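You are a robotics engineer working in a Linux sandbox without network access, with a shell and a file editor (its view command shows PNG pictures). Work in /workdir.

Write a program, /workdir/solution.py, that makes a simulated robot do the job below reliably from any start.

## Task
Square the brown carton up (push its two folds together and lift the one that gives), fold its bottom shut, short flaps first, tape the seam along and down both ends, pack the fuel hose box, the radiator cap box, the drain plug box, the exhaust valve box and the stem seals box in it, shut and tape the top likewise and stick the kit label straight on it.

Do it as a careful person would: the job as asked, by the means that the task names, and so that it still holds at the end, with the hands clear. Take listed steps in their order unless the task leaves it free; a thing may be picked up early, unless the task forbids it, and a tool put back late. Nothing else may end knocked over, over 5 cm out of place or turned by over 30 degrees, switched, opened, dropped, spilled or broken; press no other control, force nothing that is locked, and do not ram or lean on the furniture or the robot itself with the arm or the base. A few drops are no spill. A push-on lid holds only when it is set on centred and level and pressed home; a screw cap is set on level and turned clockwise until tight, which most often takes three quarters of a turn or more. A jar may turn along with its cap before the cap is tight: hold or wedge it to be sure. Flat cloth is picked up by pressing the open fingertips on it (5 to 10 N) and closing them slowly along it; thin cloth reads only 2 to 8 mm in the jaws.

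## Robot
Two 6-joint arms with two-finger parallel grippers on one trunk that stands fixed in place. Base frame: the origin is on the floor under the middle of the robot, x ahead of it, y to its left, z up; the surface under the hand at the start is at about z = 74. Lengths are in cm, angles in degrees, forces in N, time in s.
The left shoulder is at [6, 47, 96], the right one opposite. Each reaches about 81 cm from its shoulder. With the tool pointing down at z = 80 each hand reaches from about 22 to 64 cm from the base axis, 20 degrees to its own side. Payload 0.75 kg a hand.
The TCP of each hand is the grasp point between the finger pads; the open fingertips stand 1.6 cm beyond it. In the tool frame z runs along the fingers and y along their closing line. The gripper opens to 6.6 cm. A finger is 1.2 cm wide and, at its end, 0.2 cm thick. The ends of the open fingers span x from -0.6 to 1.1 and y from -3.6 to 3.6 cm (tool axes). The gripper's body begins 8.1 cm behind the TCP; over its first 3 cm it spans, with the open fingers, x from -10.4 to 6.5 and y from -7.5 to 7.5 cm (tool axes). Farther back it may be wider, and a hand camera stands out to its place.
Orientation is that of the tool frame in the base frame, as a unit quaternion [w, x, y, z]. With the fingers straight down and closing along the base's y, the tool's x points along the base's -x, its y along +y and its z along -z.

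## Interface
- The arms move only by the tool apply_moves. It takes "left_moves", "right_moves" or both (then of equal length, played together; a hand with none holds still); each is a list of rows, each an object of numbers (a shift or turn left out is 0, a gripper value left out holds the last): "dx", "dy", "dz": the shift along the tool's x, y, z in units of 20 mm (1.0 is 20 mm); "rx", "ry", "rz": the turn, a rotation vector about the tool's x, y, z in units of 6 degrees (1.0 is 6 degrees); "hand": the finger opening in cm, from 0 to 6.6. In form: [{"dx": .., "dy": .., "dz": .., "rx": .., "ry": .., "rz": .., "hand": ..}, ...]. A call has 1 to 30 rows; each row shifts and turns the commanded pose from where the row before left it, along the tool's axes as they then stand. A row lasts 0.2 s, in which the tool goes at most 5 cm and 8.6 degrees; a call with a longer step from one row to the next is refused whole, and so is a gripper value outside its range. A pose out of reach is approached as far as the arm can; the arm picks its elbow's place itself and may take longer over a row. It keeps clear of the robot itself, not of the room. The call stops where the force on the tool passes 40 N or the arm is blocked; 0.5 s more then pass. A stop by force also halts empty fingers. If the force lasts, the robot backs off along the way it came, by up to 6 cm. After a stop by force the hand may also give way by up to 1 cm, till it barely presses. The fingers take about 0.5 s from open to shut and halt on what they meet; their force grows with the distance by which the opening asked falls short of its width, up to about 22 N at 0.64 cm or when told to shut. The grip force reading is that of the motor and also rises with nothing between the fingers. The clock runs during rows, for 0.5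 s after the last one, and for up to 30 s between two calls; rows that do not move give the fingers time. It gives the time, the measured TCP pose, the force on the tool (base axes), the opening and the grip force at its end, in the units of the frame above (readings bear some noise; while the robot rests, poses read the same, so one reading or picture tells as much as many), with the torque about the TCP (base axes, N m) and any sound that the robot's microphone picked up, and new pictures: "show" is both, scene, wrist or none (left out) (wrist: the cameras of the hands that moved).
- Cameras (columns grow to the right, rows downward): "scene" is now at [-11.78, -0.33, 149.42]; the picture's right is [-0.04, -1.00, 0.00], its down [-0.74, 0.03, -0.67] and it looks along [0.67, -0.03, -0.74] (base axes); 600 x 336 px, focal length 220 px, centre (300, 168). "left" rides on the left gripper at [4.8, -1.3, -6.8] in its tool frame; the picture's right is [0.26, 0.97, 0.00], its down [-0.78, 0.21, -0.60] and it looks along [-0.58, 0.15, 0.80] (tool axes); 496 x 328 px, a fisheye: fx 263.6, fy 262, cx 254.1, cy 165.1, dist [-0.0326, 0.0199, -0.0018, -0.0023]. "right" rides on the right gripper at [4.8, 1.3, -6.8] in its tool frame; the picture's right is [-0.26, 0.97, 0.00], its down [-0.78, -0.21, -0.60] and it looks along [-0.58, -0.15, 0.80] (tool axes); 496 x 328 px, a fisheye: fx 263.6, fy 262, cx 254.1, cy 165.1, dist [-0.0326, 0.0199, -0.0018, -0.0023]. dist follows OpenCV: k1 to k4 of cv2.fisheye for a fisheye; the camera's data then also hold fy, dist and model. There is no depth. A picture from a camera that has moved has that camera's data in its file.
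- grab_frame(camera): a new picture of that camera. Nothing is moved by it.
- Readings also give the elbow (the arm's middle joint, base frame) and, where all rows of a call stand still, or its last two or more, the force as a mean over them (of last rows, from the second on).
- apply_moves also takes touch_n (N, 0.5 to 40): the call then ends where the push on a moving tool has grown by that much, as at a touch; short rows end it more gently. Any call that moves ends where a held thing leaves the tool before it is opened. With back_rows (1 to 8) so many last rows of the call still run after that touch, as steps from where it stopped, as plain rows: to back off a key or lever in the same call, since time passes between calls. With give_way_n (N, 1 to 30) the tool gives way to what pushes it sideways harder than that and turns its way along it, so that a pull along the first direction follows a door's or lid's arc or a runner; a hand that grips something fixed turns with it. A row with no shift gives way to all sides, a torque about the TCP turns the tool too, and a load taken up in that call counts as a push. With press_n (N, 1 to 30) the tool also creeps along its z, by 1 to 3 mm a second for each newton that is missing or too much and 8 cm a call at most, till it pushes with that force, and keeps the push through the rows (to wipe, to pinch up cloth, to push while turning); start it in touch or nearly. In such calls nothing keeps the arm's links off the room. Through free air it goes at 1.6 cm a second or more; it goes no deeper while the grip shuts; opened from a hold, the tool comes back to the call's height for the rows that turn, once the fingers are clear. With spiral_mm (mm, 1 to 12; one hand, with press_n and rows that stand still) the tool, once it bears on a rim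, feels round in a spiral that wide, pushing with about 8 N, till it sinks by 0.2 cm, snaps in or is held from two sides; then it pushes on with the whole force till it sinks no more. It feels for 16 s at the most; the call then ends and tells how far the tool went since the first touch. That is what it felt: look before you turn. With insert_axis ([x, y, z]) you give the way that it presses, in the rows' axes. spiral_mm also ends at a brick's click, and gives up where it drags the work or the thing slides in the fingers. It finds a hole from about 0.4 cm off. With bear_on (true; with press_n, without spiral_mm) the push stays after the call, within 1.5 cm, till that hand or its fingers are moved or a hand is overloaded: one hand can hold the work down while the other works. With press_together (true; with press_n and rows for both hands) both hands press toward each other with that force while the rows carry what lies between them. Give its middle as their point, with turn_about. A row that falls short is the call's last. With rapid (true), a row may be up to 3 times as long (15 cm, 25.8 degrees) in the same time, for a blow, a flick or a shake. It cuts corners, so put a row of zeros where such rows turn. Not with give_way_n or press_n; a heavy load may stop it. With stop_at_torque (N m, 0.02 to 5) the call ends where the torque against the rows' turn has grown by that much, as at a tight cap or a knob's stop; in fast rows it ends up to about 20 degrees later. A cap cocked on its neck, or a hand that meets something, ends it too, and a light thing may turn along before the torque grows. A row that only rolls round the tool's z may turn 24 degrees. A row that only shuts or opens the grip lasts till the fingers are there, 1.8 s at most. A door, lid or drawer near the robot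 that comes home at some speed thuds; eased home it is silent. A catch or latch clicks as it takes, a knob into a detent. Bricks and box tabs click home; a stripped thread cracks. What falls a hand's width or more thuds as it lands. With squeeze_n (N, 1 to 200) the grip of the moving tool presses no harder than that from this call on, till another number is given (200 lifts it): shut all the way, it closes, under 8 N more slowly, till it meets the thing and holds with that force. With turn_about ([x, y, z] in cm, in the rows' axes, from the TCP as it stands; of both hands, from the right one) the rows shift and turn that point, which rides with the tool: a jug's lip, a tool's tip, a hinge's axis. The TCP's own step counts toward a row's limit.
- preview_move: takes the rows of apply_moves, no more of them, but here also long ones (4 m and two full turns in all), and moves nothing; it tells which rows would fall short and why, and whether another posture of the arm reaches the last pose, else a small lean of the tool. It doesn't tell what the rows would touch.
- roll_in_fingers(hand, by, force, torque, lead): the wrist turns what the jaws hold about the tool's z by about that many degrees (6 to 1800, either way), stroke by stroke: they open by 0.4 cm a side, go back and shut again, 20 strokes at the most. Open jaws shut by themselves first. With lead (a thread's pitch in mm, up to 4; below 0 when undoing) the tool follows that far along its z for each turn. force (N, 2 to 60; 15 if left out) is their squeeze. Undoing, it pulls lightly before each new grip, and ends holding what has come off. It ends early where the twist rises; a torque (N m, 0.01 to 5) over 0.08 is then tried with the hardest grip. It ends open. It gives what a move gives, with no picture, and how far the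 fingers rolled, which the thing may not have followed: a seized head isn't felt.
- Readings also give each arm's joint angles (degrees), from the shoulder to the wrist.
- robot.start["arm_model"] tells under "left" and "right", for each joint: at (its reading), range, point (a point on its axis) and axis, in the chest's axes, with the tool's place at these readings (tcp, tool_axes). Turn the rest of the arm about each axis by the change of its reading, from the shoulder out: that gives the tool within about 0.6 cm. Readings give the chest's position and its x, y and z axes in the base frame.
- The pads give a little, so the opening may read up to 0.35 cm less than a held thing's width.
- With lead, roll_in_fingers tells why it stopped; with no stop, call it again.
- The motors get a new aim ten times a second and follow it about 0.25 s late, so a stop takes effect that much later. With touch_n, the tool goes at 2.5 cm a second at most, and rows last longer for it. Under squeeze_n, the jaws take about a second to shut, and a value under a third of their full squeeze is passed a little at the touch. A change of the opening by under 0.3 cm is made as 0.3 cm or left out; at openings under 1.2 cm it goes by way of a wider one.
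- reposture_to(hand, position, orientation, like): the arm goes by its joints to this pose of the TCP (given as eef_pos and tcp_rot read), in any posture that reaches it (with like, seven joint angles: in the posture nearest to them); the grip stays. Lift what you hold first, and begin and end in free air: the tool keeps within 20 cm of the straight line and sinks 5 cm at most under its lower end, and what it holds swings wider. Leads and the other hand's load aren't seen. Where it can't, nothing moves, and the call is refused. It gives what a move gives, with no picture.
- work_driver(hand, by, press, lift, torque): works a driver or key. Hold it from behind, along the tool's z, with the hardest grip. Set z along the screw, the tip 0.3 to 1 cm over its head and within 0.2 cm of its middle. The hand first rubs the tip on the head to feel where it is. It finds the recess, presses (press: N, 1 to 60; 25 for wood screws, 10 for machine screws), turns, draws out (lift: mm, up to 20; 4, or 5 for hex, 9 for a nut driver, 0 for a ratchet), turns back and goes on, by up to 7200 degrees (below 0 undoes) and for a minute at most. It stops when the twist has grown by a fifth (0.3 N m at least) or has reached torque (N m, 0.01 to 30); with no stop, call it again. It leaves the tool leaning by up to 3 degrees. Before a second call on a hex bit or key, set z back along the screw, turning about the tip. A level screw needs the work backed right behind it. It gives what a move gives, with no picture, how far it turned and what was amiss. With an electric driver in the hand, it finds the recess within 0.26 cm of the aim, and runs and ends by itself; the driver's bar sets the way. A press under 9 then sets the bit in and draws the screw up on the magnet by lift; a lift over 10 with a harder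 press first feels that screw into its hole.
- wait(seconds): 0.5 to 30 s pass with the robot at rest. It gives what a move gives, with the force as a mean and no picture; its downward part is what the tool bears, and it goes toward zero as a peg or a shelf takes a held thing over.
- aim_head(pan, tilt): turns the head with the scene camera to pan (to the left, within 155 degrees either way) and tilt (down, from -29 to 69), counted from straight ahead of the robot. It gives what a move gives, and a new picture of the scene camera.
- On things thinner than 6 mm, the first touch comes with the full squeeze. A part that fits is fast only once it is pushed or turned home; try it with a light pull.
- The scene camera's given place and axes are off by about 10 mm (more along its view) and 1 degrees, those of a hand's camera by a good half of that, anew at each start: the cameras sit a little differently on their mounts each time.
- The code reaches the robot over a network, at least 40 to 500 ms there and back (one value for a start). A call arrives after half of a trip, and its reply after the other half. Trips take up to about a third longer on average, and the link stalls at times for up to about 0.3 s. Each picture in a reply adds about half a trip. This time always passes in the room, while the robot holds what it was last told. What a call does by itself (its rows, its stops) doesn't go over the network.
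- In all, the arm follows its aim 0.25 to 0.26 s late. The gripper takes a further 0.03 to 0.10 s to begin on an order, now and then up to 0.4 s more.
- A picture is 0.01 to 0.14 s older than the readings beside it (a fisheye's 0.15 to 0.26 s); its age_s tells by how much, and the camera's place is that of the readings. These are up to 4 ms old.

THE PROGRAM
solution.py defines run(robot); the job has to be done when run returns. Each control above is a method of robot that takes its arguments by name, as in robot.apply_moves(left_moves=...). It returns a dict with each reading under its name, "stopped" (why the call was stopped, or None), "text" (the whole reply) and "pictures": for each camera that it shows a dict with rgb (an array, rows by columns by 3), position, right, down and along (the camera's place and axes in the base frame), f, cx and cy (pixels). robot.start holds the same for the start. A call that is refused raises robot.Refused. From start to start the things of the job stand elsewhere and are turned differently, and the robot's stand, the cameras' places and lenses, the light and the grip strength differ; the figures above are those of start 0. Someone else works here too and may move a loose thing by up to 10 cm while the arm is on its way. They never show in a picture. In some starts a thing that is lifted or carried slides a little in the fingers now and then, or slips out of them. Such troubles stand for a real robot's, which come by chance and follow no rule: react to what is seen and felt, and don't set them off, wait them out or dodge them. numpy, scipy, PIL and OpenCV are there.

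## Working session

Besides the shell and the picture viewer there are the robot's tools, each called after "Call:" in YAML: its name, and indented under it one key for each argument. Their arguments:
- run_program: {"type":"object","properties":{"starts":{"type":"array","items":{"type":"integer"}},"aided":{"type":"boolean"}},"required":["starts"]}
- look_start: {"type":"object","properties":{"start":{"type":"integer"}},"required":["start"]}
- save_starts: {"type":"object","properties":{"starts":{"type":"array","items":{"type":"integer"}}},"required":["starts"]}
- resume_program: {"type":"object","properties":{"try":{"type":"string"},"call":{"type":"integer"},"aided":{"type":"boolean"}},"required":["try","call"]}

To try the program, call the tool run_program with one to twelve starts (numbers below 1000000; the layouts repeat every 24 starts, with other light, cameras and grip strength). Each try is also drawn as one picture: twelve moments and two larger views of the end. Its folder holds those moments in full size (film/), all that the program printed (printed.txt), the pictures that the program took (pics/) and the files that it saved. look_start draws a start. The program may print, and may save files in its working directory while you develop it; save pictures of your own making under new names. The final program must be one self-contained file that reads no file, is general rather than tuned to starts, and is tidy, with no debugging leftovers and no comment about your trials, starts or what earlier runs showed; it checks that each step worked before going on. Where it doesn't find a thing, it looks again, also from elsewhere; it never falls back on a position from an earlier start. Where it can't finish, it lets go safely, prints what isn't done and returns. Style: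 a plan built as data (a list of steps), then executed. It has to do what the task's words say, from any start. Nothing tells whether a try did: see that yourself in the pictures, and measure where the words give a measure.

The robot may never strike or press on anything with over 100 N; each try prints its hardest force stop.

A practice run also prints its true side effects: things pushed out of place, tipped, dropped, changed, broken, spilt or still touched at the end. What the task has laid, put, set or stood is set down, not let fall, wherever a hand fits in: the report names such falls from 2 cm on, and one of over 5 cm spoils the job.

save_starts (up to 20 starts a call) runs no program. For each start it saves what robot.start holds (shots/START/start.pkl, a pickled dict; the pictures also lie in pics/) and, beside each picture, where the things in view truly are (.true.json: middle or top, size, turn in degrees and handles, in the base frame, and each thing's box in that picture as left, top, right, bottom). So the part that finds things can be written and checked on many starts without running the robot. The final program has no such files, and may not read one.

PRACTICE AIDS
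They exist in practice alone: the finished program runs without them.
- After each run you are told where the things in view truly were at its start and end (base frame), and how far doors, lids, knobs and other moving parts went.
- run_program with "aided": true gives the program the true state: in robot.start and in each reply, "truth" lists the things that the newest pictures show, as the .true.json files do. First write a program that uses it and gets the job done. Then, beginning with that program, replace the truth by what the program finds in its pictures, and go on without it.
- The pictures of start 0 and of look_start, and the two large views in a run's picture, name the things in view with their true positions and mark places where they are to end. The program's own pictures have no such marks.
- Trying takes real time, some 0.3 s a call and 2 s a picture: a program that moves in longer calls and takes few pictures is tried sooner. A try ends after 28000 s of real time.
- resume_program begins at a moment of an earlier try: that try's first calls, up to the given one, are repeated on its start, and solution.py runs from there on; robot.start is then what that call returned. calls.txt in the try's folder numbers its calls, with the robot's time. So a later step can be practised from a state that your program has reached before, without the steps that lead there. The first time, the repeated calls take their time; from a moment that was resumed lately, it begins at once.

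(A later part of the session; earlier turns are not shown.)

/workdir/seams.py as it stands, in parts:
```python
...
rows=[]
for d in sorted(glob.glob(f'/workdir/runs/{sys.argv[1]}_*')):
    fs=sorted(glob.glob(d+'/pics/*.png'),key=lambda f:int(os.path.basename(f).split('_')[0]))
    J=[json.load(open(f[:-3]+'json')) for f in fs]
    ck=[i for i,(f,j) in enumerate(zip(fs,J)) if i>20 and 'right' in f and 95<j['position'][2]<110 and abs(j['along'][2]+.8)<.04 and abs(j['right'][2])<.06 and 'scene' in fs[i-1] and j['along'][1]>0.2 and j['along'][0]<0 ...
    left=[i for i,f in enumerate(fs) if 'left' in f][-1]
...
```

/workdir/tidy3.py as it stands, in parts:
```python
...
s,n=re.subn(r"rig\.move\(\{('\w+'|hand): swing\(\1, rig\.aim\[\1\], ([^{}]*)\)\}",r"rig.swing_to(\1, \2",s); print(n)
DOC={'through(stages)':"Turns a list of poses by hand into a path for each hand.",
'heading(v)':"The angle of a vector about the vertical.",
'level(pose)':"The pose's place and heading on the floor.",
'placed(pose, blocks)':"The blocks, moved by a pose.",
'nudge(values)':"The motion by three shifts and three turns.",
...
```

View /workdir/v/b.png

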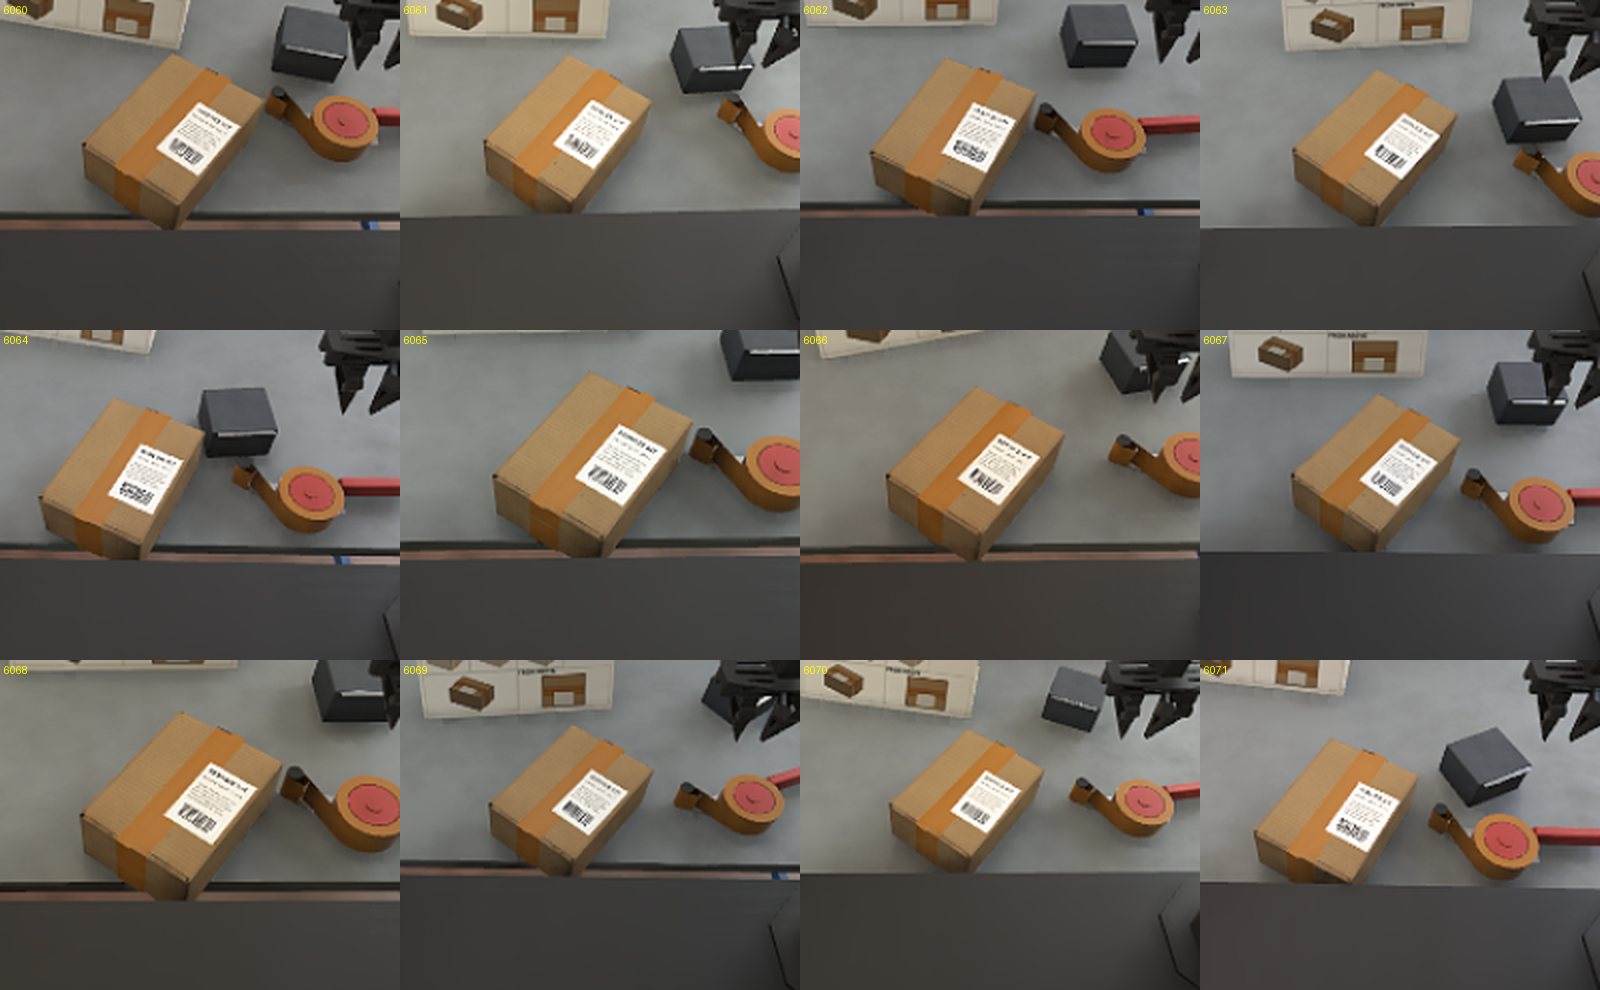

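View /workdir/v/a.png

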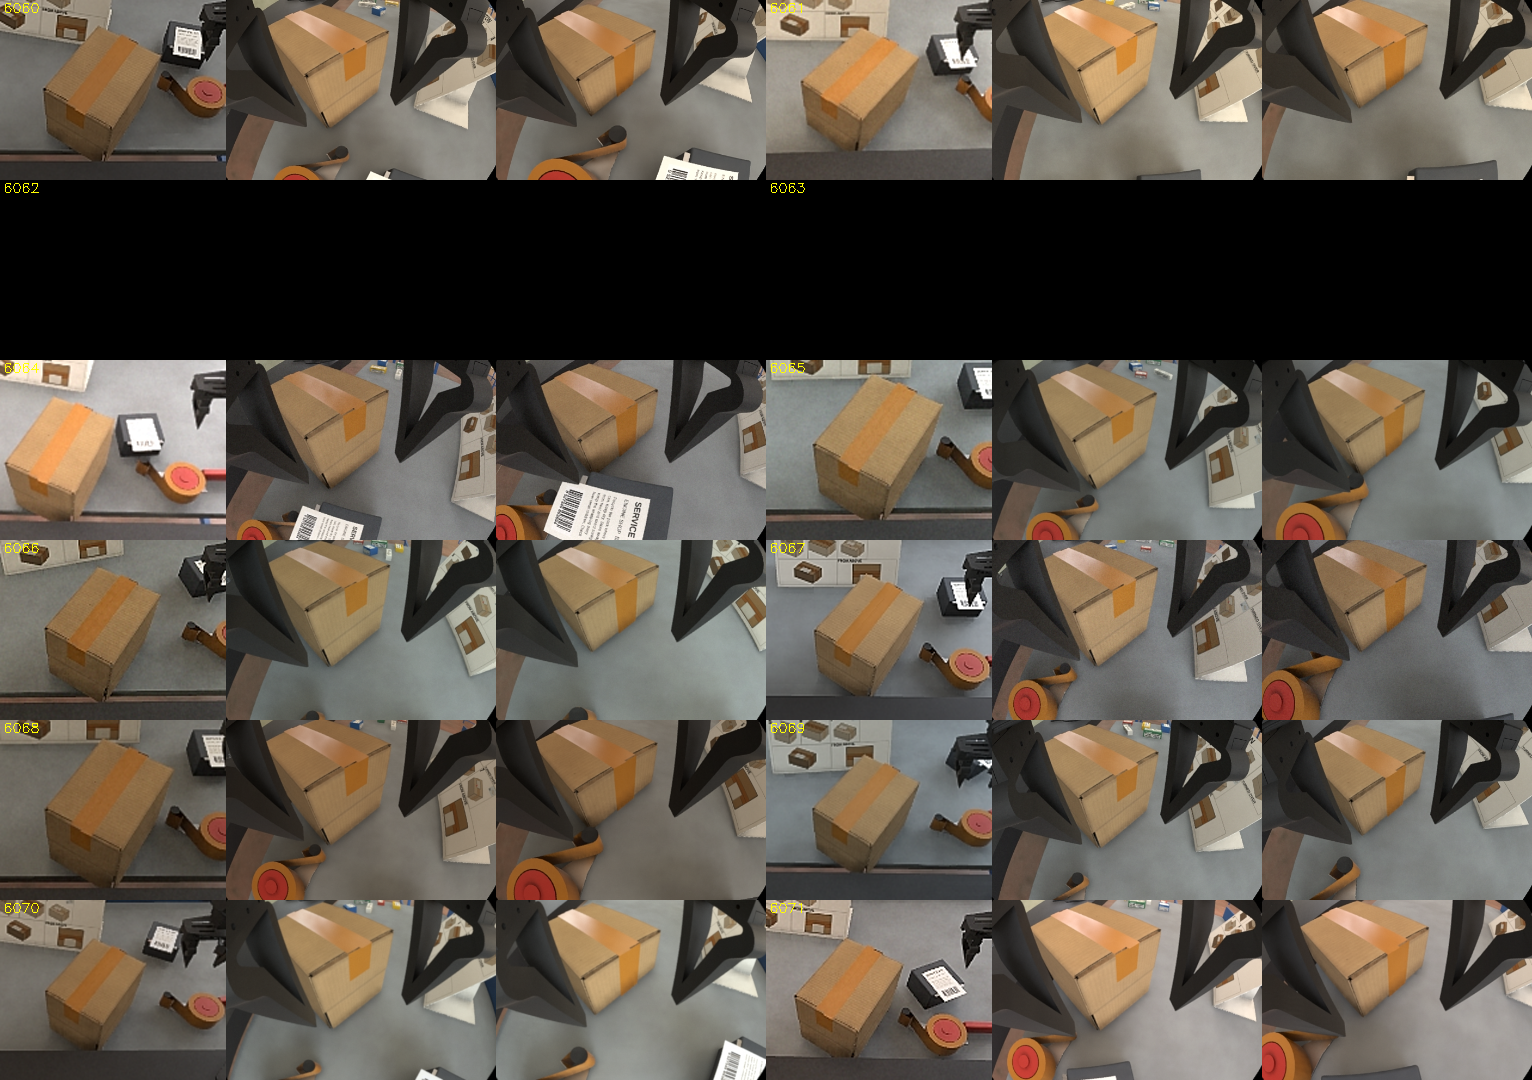

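```bash
cd /workdir && sed -i "s/+.8)<.04/+.8)<.09/; s/\[2\])<.06/[2])<.15/" seams.py && sed -i "s#{sys.argv\[1\]}_\*#{sys.argv[1]}*#" seams.py && ./seams.py '172_start606[23]'; echo; cmp solution.py src_131/final_170.py && echo "solution.py = tried version"; awk 'length>120' solution.py | wc -l; grep -n "open(\|pickle\|truth\|imwrite\|print(" solution.py; grep -n -i "trial\|earlier run\|start [0-9]" solution.py; python3 - <<'E'
import ast,re
s=open('/workdir/solution.py').read(); t=ast.parse(s)
names=[n.name for n in ast.walk(t) if isinstance(n,(ast.FunctionDef,ast.ClassDef))]+[x.id for n in t.body if isinstance(n,ast.Assign) for g in n.targets for x in ast.walk(g) if isinstance(x,ast.Name)]
print('unused:',[n for n in names if len(re.findall(r'\b'+n+r'\b',s))<2 and not n.startswith('__')])
E
```

```text
6062 1 1; 6063 1 1; 
solution.py = tried version
0
1325:def break_open(job):
2100:            print(f'Trouble trying to {part.name}: {trouble}.')
2109:            return print(f'Not done: {"; ".join(part.name for part in PLAN[number:])}.')
2110:    print('The job is done.')
695:        trials = [(shape(values + step), cameras(values + step)) for step in np.diag(spread / 100)]
697:                                 for blocks, moved in trials])
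unused: []
```

View /workdir/v/a.png

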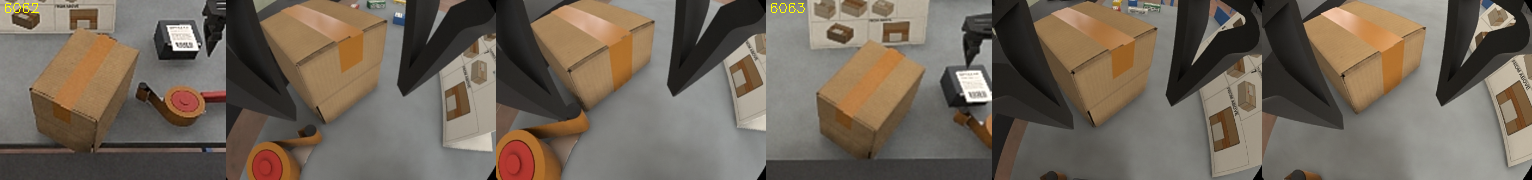

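```bash
cd /workdir && cmp solution.py final.py && cmp solution.py src_131/final_170.py && echo identical && python -m py_compile solution.py && echo compiles && wc -l solution.py && grep -nE "open\(|np\.load|imread|pickle|truth|imwrite|\.save\(" solution.py | head
```

```text
identical
compiles
2110 solution.py
1325:def break_open(job):
```

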